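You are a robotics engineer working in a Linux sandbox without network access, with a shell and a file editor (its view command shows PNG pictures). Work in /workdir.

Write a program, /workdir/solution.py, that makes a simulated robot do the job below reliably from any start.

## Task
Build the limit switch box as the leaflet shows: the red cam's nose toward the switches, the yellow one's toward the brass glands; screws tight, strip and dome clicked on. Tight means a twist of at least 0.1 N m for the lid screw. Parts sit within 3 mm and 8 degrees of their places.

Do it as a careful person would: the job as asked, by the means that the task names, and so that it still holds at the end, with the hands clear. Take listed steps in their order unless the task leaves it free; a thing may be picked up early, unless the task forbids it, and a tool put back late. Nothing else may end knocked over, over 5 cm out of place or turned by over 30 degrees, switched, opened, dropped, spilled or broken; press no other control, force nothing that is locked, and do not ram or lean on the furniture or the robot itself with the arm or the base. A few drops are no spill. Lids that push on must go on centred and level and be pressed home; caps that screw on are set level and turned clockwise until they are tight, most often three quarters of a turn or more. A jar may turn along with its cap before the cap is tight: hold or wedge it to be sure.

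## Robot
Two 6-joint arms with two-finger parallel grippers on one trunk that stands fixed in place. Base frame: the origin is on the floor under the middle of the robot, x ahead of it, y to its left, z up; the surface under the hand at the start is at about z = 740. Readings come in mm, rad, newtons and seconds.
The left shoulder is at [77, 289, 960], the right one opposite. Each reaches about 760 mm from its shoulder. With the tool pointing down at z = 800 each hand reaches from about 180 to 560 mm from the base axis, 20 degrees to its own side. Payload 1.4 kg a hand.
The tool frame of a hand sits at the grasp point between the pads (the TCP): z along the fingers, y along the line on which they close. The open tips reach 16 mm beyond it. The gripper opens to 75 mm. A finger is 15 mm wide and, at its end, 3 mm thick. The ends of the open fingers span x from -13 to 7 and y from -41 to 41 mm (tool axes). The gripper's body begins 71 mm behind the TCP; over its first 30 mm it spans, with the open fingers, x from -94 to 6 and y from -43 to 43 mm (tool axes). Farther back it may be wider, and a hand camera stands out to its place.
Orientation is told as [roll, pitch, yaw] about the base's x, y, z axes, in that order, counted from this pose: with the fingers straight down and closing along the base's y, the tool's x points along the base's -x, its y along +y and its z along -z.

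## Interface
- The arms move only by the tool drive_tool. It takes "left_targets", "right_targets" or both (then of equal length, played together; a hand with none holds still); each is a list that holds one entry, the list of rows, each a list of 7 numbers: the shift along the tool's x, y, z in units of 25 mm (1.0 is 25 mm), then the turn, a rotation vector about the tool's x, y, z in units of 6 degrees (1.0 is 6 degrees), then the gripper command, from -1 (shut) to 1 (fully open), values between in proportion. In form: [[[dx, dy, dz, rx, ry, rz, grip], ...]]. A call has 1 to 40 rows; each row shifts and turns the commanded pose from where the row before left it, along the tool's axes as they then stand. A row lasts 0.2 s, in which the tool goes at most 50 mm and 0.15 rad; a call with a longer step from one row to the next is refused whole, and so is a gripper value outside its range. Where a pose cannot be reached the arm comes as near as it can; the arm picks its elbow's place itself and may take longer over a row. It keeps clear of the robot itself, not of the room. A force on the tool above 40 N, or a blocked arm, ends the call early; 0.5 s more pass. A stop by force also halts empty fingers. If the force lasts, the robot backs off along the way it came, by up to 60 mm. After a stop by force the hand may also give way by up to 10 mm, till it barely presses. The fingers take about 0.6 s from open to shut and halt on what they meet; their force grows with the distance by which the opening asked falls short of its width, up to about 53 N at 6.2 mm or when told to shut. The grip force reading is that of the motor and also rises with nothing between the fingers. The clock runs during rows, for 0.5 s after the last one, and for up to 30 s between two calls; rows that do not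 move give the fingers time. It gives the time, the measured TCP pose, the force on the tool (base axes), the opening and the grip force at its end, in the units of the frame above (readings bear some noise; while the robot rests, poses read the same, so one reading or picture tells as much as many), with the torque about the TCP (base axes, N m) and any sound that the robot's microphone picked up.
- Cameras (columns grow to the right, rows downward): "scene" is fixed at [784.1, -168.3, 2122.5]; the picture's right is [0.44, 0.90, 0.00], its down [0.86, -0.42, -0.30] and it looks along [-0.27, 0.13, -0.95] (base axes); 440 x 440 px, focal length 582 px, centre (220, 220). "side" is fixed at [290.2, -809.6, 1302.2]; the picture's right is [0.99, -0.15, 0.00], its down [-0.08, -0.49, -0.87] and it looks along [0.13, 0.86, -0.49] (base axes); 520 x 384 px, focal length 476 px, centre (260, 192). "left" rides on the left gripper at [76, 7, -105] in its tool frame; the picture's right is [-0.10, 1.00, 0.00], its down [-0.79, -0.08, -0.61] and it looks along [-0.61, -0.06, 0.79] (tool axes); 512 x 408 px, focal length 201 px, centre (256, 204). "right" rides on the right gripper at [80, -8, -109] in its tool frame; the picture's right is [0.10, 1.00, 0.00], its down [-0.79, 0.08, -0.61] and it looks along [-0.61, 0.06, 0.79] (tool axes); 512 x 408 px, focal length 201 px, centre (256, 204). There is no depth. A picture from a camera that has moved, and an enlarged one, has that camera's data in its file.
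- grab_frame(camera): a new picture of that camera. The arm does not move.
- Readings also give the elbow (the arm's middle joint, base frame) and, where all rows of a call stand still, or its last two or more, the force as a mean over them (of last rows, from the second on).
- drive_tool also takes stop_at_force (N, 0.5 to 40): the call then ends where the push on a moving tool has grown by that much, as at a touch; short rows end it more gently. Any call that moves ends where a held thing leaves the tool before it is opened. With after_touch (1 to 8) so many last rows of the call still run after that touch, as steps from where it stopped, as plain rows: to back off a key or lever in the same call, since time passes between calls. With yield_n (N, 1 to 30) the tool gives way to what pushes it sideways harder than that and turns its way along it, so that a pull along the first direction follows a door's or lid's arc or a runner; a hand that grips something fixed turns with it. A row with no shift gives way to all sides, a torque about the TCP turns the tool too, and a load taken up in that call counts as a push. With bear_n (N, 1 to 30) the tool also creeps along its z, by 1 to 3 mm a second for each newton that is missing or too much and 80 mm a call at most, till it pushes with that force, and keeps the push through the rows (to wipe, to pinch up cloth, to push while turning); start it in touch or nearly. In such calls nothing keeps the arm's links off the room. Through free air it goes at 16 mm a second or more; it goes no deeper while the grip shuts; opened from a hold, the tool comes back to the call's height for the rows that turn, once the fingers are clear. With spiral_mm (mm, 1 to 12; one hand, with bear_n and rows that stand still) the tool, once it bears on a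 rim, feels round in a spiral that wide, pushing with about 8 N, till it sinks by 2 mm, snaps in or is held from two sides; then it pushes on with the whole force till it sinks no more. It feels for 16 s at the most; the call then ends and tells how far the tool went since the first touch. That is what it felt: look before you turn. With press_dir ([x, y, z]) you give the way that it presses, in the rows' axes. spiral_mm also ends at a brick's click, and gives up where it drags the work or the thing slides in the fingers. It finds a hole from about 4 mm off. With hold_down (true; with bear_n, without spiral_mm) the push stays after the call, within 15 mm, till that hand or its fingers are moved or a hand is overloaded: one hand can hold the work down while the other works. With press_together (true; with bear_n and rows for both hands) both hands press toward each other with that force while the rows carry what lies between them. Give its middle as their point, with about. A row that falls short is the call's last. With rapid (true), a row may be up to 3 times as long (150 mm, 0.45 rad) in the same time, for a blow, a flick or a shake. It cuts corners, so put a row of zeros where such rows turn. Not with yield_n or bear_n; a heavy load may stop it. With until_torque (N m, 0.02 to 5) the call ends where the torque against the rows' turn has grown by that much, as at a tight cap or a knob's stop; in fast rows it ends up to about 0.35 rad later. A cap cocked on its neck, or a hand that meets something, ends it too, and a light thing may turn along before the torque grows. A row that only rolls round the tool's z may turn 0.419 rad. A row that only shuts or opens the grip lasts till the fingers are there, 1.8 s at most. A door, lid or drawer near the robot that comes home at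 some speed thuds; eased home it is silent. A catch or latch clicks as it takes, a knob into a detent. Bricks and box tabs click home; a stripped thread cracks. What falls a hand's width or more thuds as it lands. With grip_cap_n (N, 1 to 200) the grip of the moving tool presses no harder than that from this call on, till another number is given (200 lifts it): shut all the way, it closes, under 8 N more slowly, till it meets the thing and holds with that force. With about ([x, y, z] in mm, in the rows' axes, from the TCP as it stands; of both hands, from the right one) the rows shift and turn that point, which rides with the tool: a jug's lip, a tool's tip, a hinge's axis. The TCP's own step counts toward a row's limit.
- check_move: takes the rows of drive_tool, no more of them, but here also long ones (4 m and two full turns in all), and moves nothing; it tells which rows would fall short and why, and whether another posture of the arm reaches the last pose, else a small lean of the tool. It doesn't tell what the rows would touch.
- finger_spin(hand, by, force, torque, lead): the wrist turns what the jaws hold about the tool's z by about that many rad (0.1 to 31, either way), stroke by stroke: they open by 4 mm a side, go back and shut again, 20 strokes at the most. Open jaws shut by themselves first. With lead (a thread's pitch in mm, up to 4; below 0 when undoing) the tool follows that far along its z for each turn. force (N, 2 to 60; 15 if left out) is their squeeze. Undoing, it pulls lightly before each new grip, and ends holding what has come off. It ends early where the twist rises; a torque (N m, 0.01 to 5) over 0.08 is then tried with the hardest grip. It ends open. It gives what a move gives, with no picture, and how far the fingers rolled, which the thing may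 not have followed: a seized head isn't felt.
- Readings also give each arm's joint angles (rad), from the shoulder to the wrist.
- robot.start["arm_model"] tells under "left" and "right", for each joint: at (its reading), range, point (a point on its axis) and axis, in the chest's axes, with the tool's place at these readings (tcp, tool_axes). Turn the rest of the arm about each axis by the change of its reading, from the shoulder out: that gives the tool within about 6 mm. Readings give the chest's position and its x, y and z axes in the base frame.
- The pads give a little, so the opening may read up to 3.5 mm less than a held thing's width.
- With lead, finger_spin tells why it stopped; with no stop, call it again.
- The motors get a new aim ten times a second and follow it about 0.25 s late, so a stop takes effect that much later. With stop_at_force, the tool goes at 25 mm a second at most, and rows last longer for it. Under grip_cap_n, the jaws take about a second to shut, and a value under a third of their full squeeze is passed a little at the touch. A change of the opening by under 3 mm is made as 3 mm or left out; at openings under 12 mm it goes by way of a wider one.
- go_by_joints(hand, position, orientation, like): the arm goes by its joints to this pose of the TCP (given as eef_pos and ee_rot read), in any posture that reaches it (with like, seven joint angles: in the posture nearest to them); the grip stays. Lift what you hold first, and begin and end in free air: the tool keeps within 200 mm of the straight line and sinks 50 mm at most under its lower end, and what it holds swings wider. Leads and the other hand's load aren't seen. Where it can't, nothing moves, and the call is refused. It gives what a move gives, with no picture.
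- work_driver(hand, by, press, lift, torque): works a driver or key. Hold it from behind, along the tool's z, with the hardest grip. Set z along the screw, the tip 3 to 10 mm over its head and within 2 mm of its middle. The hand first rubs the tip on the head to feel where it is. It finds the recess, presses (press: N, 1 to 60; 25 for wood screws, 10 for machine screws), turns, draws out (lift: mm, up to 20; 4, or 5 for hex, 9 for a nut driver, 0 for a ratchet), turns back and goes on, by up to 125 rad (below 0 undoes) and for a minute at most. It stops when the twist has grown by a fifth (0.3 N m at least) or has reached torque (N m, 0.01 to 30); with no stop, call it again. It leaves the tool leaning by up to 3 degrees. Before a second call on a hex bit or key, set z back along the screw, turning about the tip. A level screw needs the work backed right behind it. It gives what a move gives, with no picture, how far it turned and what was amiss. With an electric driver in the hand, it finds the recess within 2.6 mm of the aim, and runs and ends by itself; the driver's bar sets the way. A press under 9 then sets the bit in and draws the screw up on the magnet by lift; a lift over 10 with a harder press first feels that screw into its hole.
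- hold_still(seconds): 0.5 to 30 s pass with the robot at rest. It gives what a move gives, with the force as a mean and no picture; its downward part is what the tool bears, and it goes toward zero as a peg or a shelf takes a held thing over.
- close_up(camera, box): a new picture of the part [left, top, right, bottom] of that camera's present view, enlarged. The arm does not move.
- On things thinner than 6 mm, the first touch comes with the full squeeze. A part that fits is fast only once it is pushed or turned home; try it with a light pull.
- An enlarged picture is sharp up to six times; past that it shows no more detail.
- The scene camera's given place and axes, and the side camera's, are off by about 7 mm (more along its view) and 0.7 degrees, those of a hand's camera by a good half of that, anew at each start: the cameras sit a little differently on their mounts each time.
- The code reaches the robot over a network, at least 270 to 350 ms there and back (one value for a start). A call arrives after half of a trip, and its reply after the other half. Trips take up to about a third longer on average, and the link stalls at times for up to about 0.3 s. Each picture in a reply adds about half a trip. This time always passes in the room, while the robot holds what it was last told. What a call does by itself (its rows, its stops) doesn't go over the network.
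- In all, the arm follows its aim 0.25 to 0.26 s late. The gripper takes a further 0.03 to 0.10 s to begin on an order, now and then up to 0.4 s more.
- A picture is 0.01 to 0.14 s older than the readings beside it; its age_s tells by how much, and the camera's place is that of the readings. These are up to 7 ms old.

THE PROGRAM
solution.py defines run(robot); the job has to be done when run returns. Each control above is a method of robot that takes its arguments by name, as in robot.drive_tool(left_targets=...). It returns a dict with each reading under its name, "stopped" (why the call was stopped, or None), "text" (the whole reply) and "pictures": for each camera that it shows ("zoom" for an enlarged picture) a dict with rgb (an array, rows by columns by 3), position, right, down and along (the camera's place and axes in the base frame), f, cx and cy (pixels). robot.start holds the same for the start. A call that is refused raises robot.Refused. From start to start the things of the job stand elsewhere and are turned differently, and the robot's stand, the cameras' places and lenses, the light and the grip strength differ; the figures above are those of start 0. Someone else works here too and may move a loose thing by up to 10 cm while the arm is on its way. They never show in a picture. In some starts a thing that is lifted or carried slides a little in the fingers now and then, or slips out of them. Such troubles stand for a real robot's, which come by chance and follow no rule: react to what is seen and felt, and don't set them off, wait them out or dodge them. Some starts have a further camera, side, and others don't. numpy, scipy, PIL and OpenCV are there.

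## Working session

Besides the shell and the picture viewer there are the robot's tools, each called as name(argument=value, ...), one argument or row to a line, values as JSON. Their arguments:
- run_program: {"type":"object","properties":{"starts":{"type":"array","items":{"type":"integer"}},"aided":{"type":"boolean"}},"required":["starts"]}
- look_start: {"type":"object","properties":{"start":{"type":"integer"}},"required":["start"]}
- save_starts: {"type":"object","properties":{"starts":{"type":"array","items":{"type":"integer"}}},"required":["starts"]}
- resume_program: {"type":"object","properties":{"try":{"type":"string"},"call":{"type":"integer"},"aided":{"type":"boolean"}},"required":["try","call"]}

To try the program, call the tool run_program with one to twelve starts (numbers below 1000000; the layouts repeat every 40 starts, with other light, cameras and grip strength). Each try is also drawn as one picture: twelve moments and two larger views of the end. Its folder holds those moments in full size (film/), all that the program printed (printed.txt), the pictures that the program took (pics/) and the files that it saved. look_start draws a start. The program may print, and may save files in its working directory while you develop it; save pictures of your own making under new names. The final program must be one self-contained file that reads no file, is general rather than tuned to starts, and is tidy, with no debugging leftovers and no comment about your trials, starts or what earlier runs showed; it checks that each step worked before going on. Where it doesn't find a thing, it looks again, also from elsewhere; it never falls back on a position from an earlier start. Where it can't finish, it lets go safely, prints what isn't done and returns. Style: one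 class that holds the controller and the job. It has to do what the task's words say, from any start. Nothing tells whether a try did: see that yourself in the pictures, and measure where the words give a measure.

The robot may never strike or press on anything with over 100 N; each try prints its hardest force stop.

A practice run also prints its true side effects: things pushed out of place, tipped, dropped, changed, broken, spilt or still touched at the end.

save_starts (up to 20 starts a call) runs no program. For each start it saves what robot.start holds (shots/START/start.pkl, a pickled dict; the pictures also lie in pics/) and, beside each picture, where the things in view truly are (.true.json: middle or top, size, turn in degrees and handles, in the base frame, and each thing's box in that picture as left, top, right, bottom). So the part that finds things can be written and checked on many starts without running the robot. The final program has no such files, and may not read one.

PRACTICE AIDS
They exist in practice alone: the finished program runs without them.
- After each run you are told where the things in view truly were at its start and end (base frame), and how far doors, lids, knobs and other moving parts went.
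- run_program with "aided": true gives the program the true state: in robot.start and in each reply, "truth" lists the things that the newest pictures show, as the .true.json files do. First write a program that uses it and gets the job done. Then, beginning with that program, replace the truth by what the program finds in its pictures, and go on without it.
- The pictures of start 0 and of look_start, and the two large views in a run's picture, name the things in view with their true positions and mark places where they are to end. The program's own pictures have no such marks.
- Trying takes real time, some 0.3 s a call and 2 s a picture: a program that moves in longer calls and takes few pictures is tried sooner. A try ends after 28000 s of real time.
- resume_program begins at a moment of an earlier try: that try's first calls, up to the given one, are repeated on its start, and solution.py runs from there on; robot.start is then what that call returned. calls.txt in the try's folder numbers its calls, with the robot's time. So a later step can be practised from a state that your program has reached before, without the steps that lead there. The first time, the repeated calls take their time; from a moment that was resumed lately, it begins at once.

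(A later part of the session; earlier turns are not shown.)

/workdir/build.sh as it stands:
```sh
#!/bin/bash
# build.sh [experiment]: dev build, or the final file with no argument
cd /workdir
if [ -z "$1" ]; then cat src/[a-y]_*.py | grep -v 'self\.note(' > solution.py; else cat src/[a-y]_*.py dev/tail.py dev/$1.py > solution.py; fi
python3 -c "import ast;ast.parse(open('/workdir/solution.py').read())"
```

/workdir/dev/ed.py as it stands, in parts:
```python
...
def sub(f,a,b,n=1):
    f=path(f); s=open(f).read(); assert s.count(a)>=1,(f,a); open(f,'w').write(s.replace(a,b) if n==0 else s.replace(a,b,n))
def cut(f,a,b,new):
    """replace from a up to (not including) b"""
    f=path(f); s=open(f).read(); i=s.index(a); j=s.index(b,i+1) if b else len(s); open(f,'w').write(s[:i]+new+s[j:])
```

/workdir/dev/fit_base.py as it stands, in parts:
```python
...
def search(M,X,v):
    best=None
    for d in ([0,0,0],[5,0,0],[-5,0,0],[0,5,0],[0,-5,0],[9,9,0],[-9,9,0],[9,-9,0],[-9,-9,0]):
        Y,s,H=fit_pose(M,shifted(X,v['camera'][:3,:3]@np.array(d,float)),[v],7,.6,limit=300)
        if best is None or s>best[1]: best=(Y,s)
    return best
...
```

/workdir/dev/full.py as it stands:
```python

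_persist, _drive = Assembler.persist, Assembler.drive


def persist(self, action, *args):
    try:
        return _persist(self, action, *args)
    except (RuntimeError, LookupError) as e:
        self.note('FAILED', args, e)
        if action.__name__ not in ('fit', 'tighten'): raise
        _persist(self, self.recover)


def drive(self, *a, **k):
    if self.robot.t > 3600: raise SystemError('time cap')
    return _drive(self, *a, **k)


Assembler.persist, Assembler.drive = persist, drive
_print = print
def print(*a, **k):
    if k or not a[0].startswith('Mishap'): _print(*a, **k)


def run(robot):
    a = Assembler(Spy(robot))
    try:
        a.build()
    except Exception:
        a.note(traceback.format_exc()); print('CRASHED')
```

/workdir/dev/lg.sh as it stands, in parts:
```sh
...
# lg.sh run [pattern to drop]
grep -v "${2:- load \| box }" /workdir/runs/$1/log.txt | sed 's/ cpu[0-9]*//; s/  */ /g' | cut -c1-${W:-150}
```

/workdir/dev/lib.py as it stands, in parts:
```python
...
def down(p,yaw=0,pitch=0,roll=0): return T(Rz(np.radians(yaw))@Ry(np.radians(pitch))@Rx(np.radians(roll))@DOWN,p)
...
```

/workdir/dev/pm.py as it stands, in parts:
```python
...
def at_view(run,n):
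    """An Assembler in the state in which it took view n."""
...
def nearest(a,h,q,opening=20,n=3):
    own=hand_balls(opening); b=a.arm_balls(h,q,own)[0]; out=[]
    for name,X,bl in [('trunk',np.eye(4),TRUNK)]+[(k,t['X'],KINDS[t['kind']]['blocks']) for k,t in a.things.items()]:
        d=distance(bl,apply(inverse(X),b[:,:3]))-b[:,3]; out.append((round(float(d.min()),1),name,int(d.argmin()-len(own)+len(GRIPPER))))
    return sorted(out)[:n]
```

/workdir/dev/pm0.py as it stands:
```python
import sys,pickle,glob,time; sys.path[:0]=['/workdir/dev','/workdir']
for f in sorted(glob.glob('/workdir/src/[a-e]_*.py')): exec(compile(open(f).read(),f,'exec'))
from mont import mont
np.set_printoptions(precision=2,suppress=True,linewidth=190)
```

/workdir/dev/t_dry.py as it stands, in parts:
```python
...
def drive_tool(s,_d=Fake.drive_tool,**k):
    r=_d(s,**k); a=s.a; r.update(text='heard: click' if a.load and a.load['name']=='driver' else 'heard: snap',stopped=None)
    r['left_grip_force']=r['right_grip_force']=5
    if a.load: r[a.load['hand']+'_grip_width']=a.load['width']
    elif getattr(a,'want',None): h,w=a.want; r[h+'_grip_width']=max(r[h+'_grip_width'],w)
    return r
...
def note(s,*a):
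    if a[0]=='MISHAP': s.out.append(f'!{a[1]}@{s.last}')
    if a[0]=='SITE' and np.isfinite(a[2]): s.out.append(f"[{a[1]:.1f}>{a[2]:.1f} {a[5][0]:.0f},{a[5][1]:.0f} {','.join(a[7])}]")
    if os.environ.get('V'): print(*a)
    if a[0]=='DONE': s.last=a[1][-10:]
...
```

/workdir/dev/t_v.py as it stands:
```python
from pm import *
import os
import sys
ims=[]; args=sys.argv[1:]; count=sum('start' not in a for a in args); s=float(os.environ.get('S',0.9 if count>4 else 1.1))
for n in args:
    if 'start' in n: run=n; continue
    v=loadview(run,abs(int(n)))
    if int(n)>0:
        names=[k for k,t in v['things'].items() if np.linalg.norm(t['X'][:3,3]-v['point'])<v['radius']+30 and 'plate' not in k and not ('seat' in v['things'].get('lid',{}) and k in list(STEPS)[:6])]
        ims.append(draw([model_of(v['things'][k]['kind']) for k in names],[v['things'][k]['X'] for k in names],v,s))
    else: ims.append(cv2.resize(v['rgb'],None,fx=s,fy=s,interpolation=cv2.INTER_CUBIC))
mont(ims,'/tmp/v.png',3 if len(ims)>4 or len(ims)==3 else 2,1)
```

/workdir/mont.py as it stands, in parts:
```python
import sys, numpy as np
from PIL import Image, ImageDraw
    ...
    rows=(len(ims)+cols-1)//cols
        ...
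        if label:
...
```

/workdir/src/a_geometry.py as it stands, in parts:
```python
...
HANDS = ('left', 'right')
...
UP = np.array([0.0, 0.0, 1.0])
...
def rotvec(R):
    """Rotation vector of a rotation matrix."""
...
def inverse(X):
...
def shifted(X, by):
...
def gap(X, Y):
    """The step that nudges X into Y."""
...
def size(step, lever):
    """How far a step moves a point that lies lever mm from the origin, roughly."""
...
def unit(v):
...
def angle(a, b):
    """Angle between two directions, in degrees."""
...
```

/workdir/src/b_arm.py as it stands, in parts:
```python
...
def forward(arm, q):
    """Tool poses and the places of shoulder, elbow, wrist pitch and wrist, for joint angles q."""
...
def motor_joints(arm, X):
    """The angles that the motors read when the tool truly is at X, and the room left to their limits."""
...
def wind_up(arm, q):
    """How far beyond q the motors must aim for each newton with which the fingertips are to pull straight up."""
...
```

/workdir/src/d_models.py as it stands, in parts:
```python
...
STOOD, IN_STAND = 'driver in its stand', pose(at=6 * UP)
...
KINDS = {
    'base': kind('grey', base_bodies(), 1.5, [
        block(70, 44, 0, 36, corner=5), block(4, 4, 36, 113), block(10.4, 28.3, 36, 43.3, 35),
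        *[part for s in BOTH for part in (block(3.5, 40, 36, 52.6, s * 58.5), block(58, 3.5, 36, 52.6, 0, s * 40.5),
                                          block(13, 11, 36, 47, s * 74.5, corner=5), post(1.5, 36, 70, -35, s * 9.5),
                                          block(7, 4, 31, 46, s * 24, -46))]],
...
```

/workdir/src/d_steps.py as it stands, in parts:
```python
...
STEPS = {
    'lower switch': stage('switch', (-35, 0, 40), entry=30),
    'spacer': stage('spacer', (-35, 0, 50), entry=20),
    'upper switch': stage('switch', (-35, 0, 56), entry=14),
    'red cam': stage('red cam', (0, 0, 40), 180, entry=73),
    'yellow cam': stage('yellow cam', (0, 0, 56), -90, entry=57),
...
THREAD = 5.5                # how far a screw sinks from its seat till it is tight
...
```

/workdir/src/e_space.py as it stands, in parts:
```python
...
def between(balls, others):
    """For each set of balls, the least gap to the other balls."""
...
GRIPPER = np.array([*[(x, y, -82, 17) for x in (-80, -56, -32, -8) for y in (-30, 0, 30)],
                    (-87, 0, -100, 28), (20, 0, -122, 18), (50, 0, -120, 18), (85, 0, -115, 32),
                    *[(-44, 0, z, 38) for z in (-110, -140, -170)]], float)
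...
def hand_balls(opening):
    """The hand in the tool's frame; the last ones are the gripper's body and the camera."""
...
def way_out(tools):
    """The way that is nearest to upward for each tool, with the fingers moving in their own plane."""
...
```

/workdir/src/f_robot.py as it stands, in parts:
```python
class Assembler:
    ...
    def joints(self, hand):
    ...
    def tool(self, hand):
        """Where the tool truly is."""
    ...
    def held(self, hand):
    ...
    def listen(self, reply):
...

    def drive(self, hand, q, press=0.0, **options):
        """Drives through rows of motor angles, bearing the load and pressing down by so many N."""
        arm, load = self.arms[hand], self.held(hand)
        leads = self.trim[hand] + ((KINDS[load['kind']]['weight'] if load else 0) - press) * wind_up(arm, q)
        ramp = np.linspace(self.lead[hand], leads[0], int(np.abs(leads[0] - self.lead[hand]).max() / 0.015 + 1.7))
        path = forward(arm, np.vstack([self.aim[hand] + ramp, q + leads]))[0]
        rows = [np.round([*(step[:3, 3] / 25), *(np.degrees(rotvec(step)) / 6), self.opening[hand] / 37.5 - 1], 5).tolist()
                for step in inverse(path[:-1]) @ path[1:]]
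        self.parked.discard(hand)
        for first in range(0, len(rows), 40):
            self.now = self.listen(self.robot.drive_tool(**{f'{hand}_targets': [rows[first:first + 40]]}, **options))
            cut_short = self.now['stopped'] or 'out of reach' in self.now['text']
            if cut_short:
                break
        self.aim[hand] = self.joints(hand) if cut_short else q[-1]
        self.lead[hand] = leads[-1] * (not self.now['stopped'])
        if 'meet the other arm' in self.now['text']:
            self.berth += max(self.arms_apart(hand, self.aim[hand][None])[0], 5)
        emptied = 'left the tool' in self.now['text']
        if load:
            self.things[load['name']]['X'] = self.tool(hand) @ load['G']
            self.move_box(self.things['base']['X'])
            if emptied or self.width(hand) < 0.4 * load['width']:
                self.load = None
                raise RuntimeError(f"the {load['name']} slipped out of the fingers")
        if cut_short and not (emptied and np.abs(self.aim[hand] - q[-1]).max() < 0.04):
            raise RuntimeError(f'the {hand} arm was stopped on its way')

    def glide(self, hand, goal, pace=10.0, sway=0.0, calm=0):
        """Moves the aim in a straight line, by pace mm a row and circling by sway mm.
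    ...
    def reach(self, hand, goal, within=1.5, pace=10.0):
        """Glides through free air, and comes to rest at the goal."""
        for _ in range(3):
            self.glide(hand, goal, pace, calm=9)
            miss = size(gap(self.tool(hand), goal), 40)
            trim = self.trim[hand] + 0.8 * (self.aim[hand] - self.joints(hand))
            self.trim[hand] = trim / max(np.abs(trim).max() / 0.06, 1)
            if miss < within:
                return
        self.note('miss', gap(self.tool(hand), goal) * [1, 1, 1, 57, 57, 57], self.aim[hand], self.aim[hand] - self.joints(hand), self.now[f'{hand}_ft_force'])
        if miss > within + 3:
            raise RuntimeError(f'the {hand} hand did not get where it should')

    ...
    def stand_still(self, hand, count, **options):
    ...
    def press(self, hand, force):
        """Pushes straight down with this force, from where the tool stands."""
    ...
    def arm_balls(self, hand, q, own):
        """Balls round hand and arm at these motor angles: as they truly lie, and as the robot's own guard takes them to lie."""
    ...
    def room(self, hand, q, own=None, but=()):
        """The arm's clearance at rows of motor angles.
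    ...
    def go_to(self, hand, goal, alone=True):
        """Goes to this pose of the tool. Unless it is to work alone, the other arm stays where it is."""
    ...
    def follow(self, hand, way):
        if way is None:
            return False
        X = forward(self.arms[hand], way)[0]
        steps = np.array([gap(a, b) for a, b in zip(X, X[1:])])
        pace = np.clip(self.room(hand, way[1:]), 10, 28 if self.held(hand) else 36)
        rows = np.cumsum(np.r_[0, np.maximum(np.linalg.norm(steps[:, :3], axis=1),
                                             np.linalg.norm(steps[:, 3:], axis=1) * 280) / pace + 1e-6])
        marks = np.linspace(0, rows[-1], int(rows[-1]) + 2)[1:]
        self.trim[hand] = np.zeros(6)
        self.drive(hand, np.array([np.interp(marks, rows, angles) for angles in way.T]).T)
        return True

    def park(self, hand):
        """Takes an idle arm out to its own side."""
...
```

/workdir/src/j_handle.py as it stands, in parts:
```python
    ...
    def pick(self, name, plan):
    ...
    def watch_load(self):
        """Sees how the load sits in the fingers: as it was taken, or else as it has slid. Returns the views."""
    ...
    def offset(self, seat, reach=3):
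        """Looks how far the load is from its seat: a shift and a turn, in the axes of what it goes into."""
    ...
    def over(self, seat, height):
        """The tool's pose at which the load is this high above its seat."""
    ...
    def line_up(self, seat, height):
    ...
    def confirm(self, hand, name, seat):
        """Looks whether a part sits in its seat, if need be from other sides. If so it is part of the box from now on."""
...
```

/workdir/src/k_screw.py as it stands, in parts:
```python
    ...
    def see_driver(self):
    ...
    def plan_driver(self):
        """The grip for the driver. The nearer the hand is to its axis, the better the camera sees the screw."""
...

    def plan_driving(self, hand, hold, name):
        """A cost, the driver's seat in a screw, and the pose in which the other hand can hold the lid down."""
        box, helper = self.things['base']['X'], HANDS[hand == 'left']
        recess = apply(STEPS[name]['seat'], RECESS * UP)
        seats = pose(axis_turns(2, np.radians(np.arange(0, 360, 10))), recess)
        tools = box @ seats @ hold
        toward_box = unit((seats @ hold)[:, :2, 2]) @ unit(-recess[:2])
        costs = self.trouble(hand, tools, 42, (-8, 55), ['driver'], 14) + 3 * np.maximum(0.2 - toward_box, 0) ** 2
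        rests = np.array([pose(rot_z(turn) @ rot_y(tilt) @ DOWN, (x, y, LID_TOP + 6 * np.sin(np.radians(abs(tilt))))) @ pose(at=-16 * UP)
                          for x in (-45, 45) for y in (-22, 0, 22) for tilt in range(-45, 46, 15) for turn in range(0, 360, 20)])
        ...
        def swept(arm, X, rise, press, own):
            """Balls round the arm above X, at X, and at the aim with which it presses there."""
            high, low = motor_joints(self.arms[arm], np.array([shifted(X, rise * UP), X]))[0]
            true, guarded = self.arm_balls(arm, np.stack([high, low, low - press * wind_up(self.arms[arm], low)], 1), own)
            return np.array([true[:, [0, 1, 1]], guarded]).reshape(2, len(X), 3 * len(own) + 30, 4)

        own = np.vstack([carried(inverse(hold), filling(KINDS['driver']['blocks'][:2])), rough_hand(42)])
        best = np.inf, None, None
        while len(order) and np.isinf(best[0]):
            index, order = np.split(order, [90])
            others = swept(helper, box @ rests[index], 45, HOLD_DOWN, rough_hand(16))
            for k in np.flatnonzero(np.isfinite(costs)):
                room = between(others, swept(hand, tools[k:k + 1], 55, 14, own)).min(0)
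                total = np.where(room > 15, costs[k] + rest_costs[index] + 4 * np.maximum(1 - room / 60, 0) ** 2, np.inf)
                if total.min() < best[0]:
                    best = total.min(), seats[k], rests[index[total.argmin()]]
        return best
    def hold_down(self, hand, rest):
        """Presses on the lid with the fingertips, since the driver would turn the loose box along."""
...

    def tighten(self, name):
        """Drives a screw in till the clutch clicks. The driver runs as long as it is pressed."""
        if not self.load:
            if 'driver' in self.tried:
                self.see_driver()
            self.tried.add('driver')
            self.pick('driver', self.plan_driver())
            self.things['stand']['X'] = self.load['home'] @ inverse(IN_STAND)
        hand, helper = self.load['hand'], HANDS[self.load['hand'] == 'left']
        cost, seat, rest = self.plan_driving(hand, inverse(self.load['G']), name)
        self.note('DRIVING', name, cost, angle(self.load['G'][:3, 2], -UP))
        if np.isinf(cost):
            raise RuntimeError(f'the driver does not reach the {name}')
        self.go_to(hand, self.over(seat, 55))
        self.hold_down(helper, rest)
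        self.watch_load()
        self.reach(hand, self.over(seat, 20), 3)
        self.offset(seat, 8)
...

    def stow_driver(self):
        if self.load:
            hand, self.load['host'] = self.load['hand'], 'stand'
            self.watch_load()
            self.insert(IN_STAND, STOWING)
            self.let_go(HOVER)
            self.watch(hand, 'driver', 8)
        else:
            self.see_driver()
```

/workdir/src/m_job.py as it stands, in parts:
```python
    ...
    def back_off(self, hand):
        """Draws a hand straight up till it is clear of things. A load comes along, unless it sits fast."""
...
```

View /tmp/v.png

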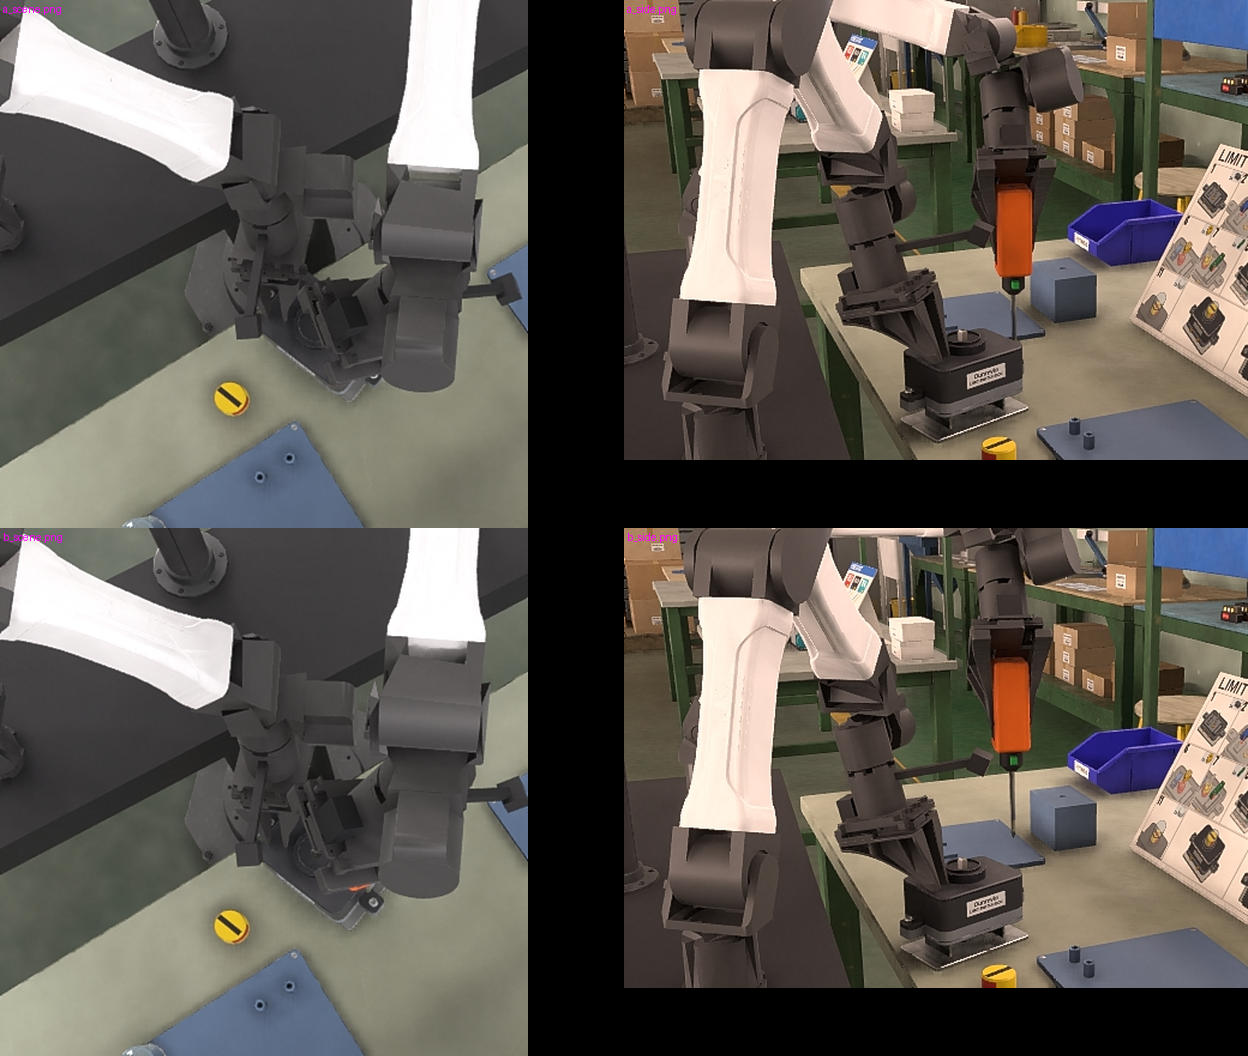

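```bash
cd /workdir/dev; g(){ grep -v -E " (box|load) " ../runs/043_start$1/log.txt | grep -B$3 -A$4 "MISHAP.*$2" | sed 's/ cpu[0-9]*//; s/  */ /g' | cut -c1-230; echo; }; g 94 "did not get" 5 6; g 98 "did not get" 5 6; g 95 "not where" 3 4; g 98 "not where" 3 4; g 94 "base slipped" 3 8
```

```text
[309 719s] watch spacer 1.03 0.17 [ 0.39 -0.13 -0.85]
[311 723s] watch spacer 1.02 0.21 [ 0.02 0.26 -0.32]
[313 729s] grip spacer 11.4 12 25.7 [ 0.29 -0.97 -0.48]
[315 732s] sag [-1.04 -1.87 -2.54 -0.23 0.27 -0.15] [-0.3, -0.7, -0.2]
[321 749s] miss [ 1.4 2.36 3.97 0.47 -0.15 -0.24] [1.04 1.14 0.91 0.54 0.01 0.09] [-0. -0. -0.01 0. -0. -0. ] [-0.2, 0.6, -0.1]
[321 749s] MISHAP the right hand did not get where it should
[333 781s] SLID [ 1.58 0.01 2.99 -0.15 -0.42 0.04]
[336 791s] lower 5 6.8 [-0.8, -0.1, 0.4]
[337 793s] lower 2 2.09 [-1.9, -1.3, 0.0]
[338 794s] lower -1 -0.44 [0.4, -0.7, 0.5]
[339 796s] lower -4 -2.39 [0.2, -0.2, 0.6]
[340 798s] lower -7 -2.73 [-1.5, -1.0, 0.9]

[374 766s] STATE red_cam
[374 766s] PLAN yellow cam left 13.09 True 26 46.78
 [376] drive_tool {'grip_cap_n': 30} None 
[377 786s] watch yellow cam 1.08 0.52 [-0.89 2.33 -1.43]
[380 797s] miss [ -2.52 5.58 -17.23 -0.02 1.07 0.22] [-0.06 0.61 2.05 -0.28 0.08 -0.17] [ 0.01 0.04 0. -0.03 -0.01 -0.01] [-24.7, -5.3, 24.4]
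[380 797s] MISHAP the left hand did not get where it should
[394 825s] inspect yellow cam 1.11 [548.36 296.92 746.44] 151.91 0.76
[394 825s] PLAN yellow cam left 14.15 True 26 47.89
 [396] drive_tool {'grip_cap_n': 30} None 
[397 837s] watch yellow cam 1.09 0.66 [-2.3 1.87 -1.71]
[399 842s] watch yellow cam 1.03 0.19 [ 0.05 -1.43 -0.36]
[402 849s] watch yellow cam 0.93 0.25 [-0.16 0.67 -0.65]

 [190] drive_tool {'grip_cap_n': 30} None 
[191 412s] watch lower switch 1.23 0.27 [ 1.19 0.63 -0.54]
[193 417s] watch lower switch 0.02 0.05 [0.15 0.1 0.09]
[193 417s] MISHAP the lower switch is not where it was
[203 436s] inspect lower switch 0.08 [356.83 408.93 757.06] 98.34 98.47
[205 441s] candidates switch [(1.21, array([423., 466.]))]
[209 450s] inspect lower switch 1.18 [423.06 465.7 755.91] -67.78 0.72
[209 450s] PLAN lower switch left 1.93 False 28 15.0

 [594] drive_tool {'grip_cap_n': 200} None 
[595 1255s] watch first screw 0.85 1.43 [-2.18 -2.26 0.77]
[598 1263s] watch first screw 0.04 0.19 [ 0.2 0.19 -0.51]
[598 1263s] MISHAP the first screw is not where it was
[609 1291s] inspect first screw 0.02 [616.82 75.47 744.04] 172.87 81.14
[611 1294s] candidates screw [(0.77, array([638., 135.])), (0.4, array([520., 162.])), (0.13, array([562., 195.])), (0.12, array([577., 194.])), (0.11, array([622., 194.]))]
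[615 1308s] inspect first screw 0.8 [638.27 136.76 744.6 ] 40.99 77.56
[615 1308s] PLAN first screw left 11.26 True 11.0 14.08

[173 392s] watch base 1.05 0.05 [-0.28 0.13 0.08]
[175 397s] grip base 7.8 8 51.8 [ 0.18 -0.03 -0.34]
 [177] drive_tool {} stopped in row 5 (left hand): the held thing left the tool; the commanded pose is now the measured one stopped in row 5 (left hand): the held thing left the tool; the commanded pose is now the measured one
[177 401s] MISHAP the base slipped out of the fingers
[184 410s] SITE 25.63 0.87 [397.41 67.08] 116.44 [420. 100.] -155.0 []
 [186] drive_tool {'grip_cap_n': 200} None 
[187 432s] watch base 1.04 0.29 [-0.52 -0.15 0.16]
[189 436s] watch base 1.08 0.25 [-0.59 -0.43 -0.15]
[191 440s] watch base 1.09 0.11 [-0.61 -0.85 0.11]
[193 446s] grip base 7.8 8 51.7 [ 0.61 -0.64 -0.2 ]
[195 450s] sag [-0.5 -1.64 -1.94 -0.27 0.22 -0.34] [1.3, -0.7, -12.0]
[196 450s] SLID [-1.11 -0.35 0.31 0.03 -0.1 -0.26]
```

```bash
cd /workdir/dev; export OMP_NUM_THREADS=1 OPENBLAS_NUM_THREADS=1; cat > t_a.py <<'E'
from pm import *
a,v=at_view('043_start98',377)
q=np.array([-0.06,0.61,2.05,-0.28,0.08,-0.17]); d=np.array([0.01,0.04,0,-0.03,-0.01,-0.01])
print(v['tool'])
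for dz in (0,-10,-25,-42,-72):
    T=shifted(v['tool'],dz*way_out(v['tool'])); qq=motor_joints(a.arms['left'],T)[0]
    own=hand_balls(37); true,gu=a.arm_balls('left',qq[None],own)
    body = true[:, len(own) - len(GRIPPER):len(own) - 3]
    print(dz,qq,nearest(a,'left',qq,37,4), a.room('left',qq[None],own,['yellow cam']), between(body,true[:,-7:])+25)
print(true[0,-10:]); print(a.things['stand']['X'], a.things['base']['X'])
E
python3 t_a.py; python3 t_v.py 043_start98 377 397; ls ../runs/043_start98/film
```

```text
[[ -0.67   0.17   0.73 538.83]
 [  0.27   0.96   0.02 277.36]
 [ -0.7    0.21  -0.69 833.42]
 [  0.     0.     0.     1.  ]]
0 [-0.09  0.49  2.03 -0.13  0.1  -0.16] [(-0.4, 'driver', -19), (19.1, 'stand', -90), (26.6, 'trunk', 28), (64.0, 'yellow cam', -88)] [-0.38] [155.72]
-10 [-0.08  0.52  2.04 -0.17  0.1  -0.16] [(0.5, 'driver', -19), (12.1, 'stand', -94), (26.3, 'trunk', 28), (54.1, 'yellow cam', -88)] [0.47] [155.56]
-25 [-0.07  0.56  2.05 -0.22  0.09 -0.17] [(2.1, 'driver', -19), (2.8, 'stand', -93), (26.0, 'trunk', 28), (39.5, 'yellow cam', -88)] [2.11] [154.38]
-42 [-0.06  0.6   2.06 -0.28  0.08 -0.17] [(0.9, 'stand', -93), (4.4, 'driver', -19), (23.4, 'yellow cam', -88), (25.8, 'trunk', 28)] [0.89] [152.96]
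-72 [-0.05  0.7   2.06 -0.37  0.07 -0.18] [(-1.5, 'stand', -39), (4.9, 'driver', -20), (5.5, 'yellow cam', -89), (7.1, 'rib plate', 15)] [-1.55] [150.28]
[[ 497.74  273.96  958.58   45.  ]
 [ 473.73  275.39  933.15   45.  ]
 [ 396.07  280.03  958.57   50.  ]
 [ 373.03  281.41 1015.31   44.  ]
 [ 349.99  282.78 1072.06   55.  ]
 [ 326.95  284.16 1128.8    62.  ]
 [ 303.91  285.54 1185.55   62.  ]
 [ 248.41  288.85 1162.93   66.  ]
 [ 206.31  291.36 1112.18   45.  ]
 [ 164.21  293.88 1061.42   45.  ]]
[[ -1.    -0.01   0.   595.52]
 [  0.01  -1.     0.   260.72]
 [  0.     0.     1.   734.7 ]
 [  0.     0.     0.     1.  ]] [[ -0.91   0.41  -0.   430.88]
 [ -0.41  -0.91   0.01  58.21]
 [  0.     0.01   1.   738.76]
 [  0.     0.     0.     1.  ]]
00_0s.png
01_60s.png
02_116s.png
03_192s.png
04_321s.png
05_506s.png
06_696s.png
07_933s.png
08_1156s.png
09_1426s.png
10_1755s.png
11_2119s.png
```

View /tmp/v.png

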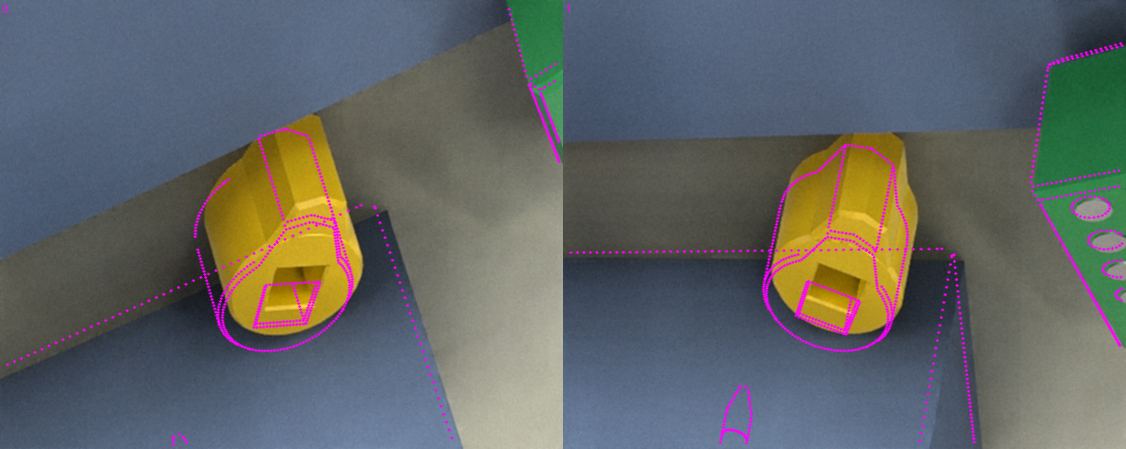

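```bash
cd /workdir/dev; export OMP_NUM_THREADS=1 OPENBLAS_NUM_THREADS=1; cat > e_tmp.py <<'E'
from ed import *
cut('f_robot','    def drive(self','        if \'meet the other arm\'','''    def burden(self, hand):
        return KINDS[self.load['kind']]['weight'] if self.held(hand) else 0.0

    def drive(self, hand, q, press=0.0, **options):
        """Drives through rows of motor angles, bearing the load and pressing down by so many N."""
        arm, load = self.arms[hand], self.held(hand)
        leads = self.trim[hand] + (self.burden(hand) - press) * wind_up(arm, q)
        ramp = np.linspace(self.lead[hand], leads[0], int(np.abs(leads[0] - self.lead[hand]).max() / 0.015 + 1.7))
        path = forward(arm, np.vstack([self.aim[hand] + ramp, q + leads]))[0]
        rows = [np.round([*(step[:3, 3] / 25), *(np.degrees(rotvec(step)) / 6), self.opening[hand] / 37.5 - 1], 5).tolist()
                for step in inverse(path[:-1]) @ path[1:]]
        self.parked.discard(hand)
        for first in range(0, len(rows), 40):
            self.now = self.listen(self.robot.drive_tool(**{f'{hand}_targets': [rows[first:first + 40]]}, **options))
            fell_short = re.search(r'out of reach\\D*(\\d+)', self.now['text'])
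            cut_short = self.now['stopped'] or fell_short
            if cut_short:
                break
        self.aim[hand] = self.joints(hand) if cut_short else q[-1]
        done = min(first + int(fell_short[1]), len(rows)) if fell_short else len(rows)
        self.lead[hand] = np.vstack([ramp, leads])[done] * (not self.now['stopped'])
''')
sub('f_robot','''            trim = self.trim[hand] + 0.8 * (self.aim[hand] - self.joints(hand))
''','''            if miss > within and np.linalg.norm(self.now[f'{hand}_ft_force'] + self.burden(hand) * UP) > 11:
                break
            trim = self.trim[hand] + 0.8 * (self.aim[hand] - self.joints(hand))
''')
sub('f_robot','if miss > within + 3:','if miss > 6.5:')
sub('f_robot','''for angles in way.T]).T)
        return True''','''for angles in way.T]).T)
        if np.abs(self.aim[hand] - self.joints(hand)).max() > 0.09:
            self.note('RESYNC', hand, self.aim[hand] - self.joints(hand), self.now[f'{hand}_ft_force'])
        return True''')
sub('k_screw','while len(order) and np.isinf(best[0]):','while len(order) and best[0] > enough:')
sub('k_screw','''hold, name):
        """A cost, the driver's seat''','''hold, name, enough=99.0):
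        """A cost, the driver's seat''')
sub('k_screw',"self.plan_driving(hand, inverse(self.load['G']), name)","self.plan_driving(hand, inverse(self.load['G']), name, 1.8)")
cut('k_screw','    def tighten(self','    def stow_driver','''    def set_bit(self, seat, name):
        """Lowers the held driver's bit onto a screw's head."""
        hand, aside = self.load['hand'], np.zeros(3)
        self.watch_load()
        self.reach(hand, self.over(seat, 20), 3)
        self.offset(seat, 8)
        for _ in range(3):
            self.line_up(seat, 8)
            self.glide(hand, self.over(shifted(seat, aside), -6), 0.7, 1.5)
            off = self.offset(seat)[:2]
            if np.hypot(*off) < 3.5:
                return
            aside[:2] -= unit(off)
            self.glide(hand, shifted(self.tool(hand), 14 * UP), 3)
        raise RuntimeError(f'the driver missed the head of the {name}')

    def run_driver(self, seat):
        """The driver runs as long as it is pressed. Tells whether its clutch has clicked, and the bit not slipped off."""
        hand, self.sound = self.load['hand'], None
        self.press(hand, 4)
        for force in (8, *np.linspace(12, 21, 18)):
            self.note('running', (inverse(self.things['base']['X']) @ self.things['driver']['X'])[:3, 3] - seat[:3, 3], self.now[f'{hand}_ft_force'], self.now[f'{hand}_wrist_torque'])
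            if self.sound == 'click' or size(gap(self.things['base']['X'] @ seat, self.things['driver']['X']), 0) > 19:
                break
            self.stand_still(hand, 1, press=force)
        clicked = self.sound == 'click'
        self.press(hand, 0.5)
        return clicked

    def tighten(self, name):
        """Drives a screw in till the clutch clicks, and looks whether its head is down."""
        if not self.load:
            if 'driver' in self.tried:
                self.see_driver()
            self.tried.add('driver')
            self.pick('driver', self.plan_driver())
            self.things['stand']['X'] = self.load['home'] @ inverse(IN_STAND)
        hand, helper = self.load['hand'], HANDS[self.load['hand'] == 'left']
        cost, seat, rest = self.plan_driving(hand, inverse(self.load['G']), name, 1.8)
        self.note('DRIVING', name, cost, angle(self.load['G'][:3, 2], -UP))
        if np.isinf(cost):
            raise RuntimeError(f'the driver does not reach the {name}')
        self.go_to(hand, self.over(seat, 55))
        self.hold_down(helper, rest)
        self.set_bit(seat, name)
        clicked = self.run_driver(seat)
        self.glide(hand, self.over(seat, 8), 2, 1.5)
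        self.glide(hand, self.over(seat, 55))
        self.back_off(helper)
        if not (clicked and self.confirm(hand, name, shifted(STEPS[name]['seat'], -THREAD * UP))):
            raise RuntimeError(f'the {name} did not come tight')

''')
E
python3 e_tmp.py; cat ed.py; sed -n 46,85p ../src/f_robot.py; grep -h "out of reach" ../runs/0[34]*/log.txt | sed 's/.*hand out of/out of/' | cut -c1-110 | sed 's/[0-9.]\+/N/g' | sort | uniq -c | sort -rn | head -8
```

```text
import os
os.chdir('/workdir')
def path(f): return f if '.' in f else f'src/{f}.py'
def sub(f,a,b,n=1):
    f=path(f); s=open(f).read(); assert s.count(a)>=1,(f,a); open(f,'w').write(s.replace(a,b) if n==0 else s.replace(a,b,n))
def cut(f,a,b,new):
    """replace from a up to (not including) b"""
    f=path(f); s=open(f).read(); i=s.index(a); j=s.index(b,i+1) if b else len(s); open(f,'w').write(s[:i]+new+s[j:])
        return self.now[f'{hand}_grip_width']

    def held(self, hand):
        return self.load if self.load and self.load['hand'] == hand else None

    def listen(self, reply):
        self.sound = [self.sound, *re.findall('snap|pop|click', reply['text'].partition('heard:')[2])][-1]
        return reply

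    def burden(self, hand):
        return KINDS[self.load['kind']]['weight'] if self.held(hand) else 0.0

    def drive(self, hand, q, press=0.0, **options):
        """Drives through rows of motor angles, bearing the load and pressing down by so many N."""
        arm, load = self.arms[hand], self.held(hand)
        leads = self.trim[hand] + (self.burden(hand) - press) * wind_up(arm, q)
        ramp = np.linspace(self.lead[hand], leads[0], int(np.abs(leads[0] - self.lead[hand]).max() / 0.015 + 1.7))
        path = forward(arm, np.vstack([self.aim[hand] + ramp, q + leads]))[0]
        rows = [np.round([*(step[:3, 3] / 25), *(np.degrees(rotvec(step)) / 6), self.opening[hand] / 37.5 - 1], 5).tolist()
                for step in inverse(path[:-1]) @ path[1:]]
        self.parked.discard(hand)
        for first in range(0, len(rows), 40):
            self.now = self.listen(self.robot.drive_tool(**{f'{hand}_targets': [rows[first:first + 40]]}, **options))
            fell_short = re.search(r'out of reach\D*(\d+)', self.now['text'])
            cut_short = self.now['stopped'] or fell_short
            if cut_short:
                break
        self.aim[hand] = self.joints(hand) if cut_short else q[-1]
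        done = min(first + int(fell_short[1]), len(rows)) if fell_short else len(rows)
        self.lead[hand] = np.vstack([ramp, leads])[done] * (not self.now['stopped'])
        if 'meet the other arm' in self.now['text']:
            self.berth += max(self.arms_apart(hand, self.aim[hand][None])[0], 5)
        emptied = 'left the tool' in self.now['text']
        if load:
            self.things[load['name']]['X'] = self.tool(hand) @ load['G']
            self.move_box(self.things['base']['X'])
            if emptied or self.width(hand) < 0.4 * load['width']:
                self.load = None
                raise RuntimeError(f"the {load['name']} slipped out of the fingers")
        if cut_short and not (emptied and np.abs(self.aim[hand] - q[-1]).max() < 0.04):
     46 out of reach, approached as far as the arm can: row N (row N: the arm would meet the other arm; short by N m
     11 out of reach, approached as far as the arm can: row N (row N: the arm would meet the other arm; short by N
     10 out of reach, approached as far as the arm can: row N (row N: the arm would meet the other arm; short by N 
      8 out of reach, approached as far as the arm can: row N (row N: the arm would meet the robot's body; short by N
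      7 out of reach, approached as far as the arm can: row N (row N: the arm would meet the robot's body; short by 
```

```bash
cd /workdir/dev; export OMP_NUM_THREADS=1 OPENBLAS_NUM_THREADS=1; cat > e_tmp.py <<'E'
from ed import *
sub('f_robot','''    def drive(self, hand''','''    def strain(self, hand):
        """The force on a hand, beyond the weight of its load."""
        return np.linalg.norm(self.now[f'{hand}_ft_force'] + self.burden(hand) * UP)

    def drive(self, hand''')
sub('f_robot',"np.linalg.norm(self.now[f'{hand}_ft_force'] + self.burden(hand) * UP) > 11","self.strain(hand) > 11")
sub('f_robot','''> 0.09:
''','''> 0.09 and self.strain(hand) < 4:
''')
sub('f_robot','''self.now[f'{hand}_ft_force'])
        return True''','''self.now[f'{hand}_ft_force'])
            self.aim[hand] = self.joints(hand)
        return True''')
E
python3 e_tmp.py; (timeout 570 python3 t_dry.py 25 26 27 28 29 30 23 > /tmp/dryA.txt 2>&1 &) ; timeout 570 python3 t_dry.py 31 32 33 34 35 36 18 > /tmp/dryB.txt 2>&1; sleep 5; cat /tmp/dryA.txt /tmp/dryB.txt
```

```text
25 cells21 [17.3>3.0 360,50 red cam] [17.3>0.3 350,60 ] The box is built. vant [66, 0] calls 428 1198s cpu 99s
26 cells21 [16.7>4.0 370,-100 ] [4.0>2.3 350,-40 ] The box is built. vant [62, 0] calls 407 1110s cpu 98s
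27 no driver in view
28 cells21 [30.3>5.7 460,30 second screw] [30.3>1.7 440,20 ] The box is built. vant [66, 0] calls 426 1188s cpu 65s
29 cells21 [28.0>1.1 400,110 ] The box is built. vant [62, 0] calls 384 1058s cpu 41s
31 cells21 [42.0>3.3 370,120 second screw] [42.0>0.8 370,120 ] The box is built. vant [66, 0] calls 429 1192s cpu 46s
32 cells21 [37.3>1.5 390,-40 ] The box is built. vant [60, 0] calls 365 1038s cpu 45s
33 cells21 [40.5>1.1 390,-10 ] The box is built. vant [62, 0] calls 385 1096s cpu 35s
34 cells21 [15.6>0.1 370,60 ] The box is built. vant [62, 0] calls 384 1076s cpu 31s
35 cells21 [17.2>0.9 420,40 ] The box is built. vant [64, 0] calls 410 1155s cpu 46s
36 cells21 [12.3>2.7 430,-10 ] The box is built. vant [60, 0] calls 361 1017s cpu 47s
18 cells21 [16.9>1.2 430,60 ] The box is built. vant [66, 0] calls 428 1187s cpu 60s
```

```bash
cd /workdir; sleep 100; cat /tmp/dryA.txt | tail -2; sed -i "s/        self.note('FAILED', args, e)/        self.note('FAILED', args, e); print('DEV: step failed, going on', args)/" dev/full.py; mkdir -p bak/045; cp src/* bak/045/; ./build.sh full; rm -rf runs/03[0-7]_*/views
```

```text
30 cells21 [8.3>0.7 400,70 ] The box is built. vant [60, 0] calls 362 1023s cpu 35s
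23 cells21 [12.9>1.3 340,-30 ] The box is built. vant [62, 0] calls 383 1046s cpu 42s
```

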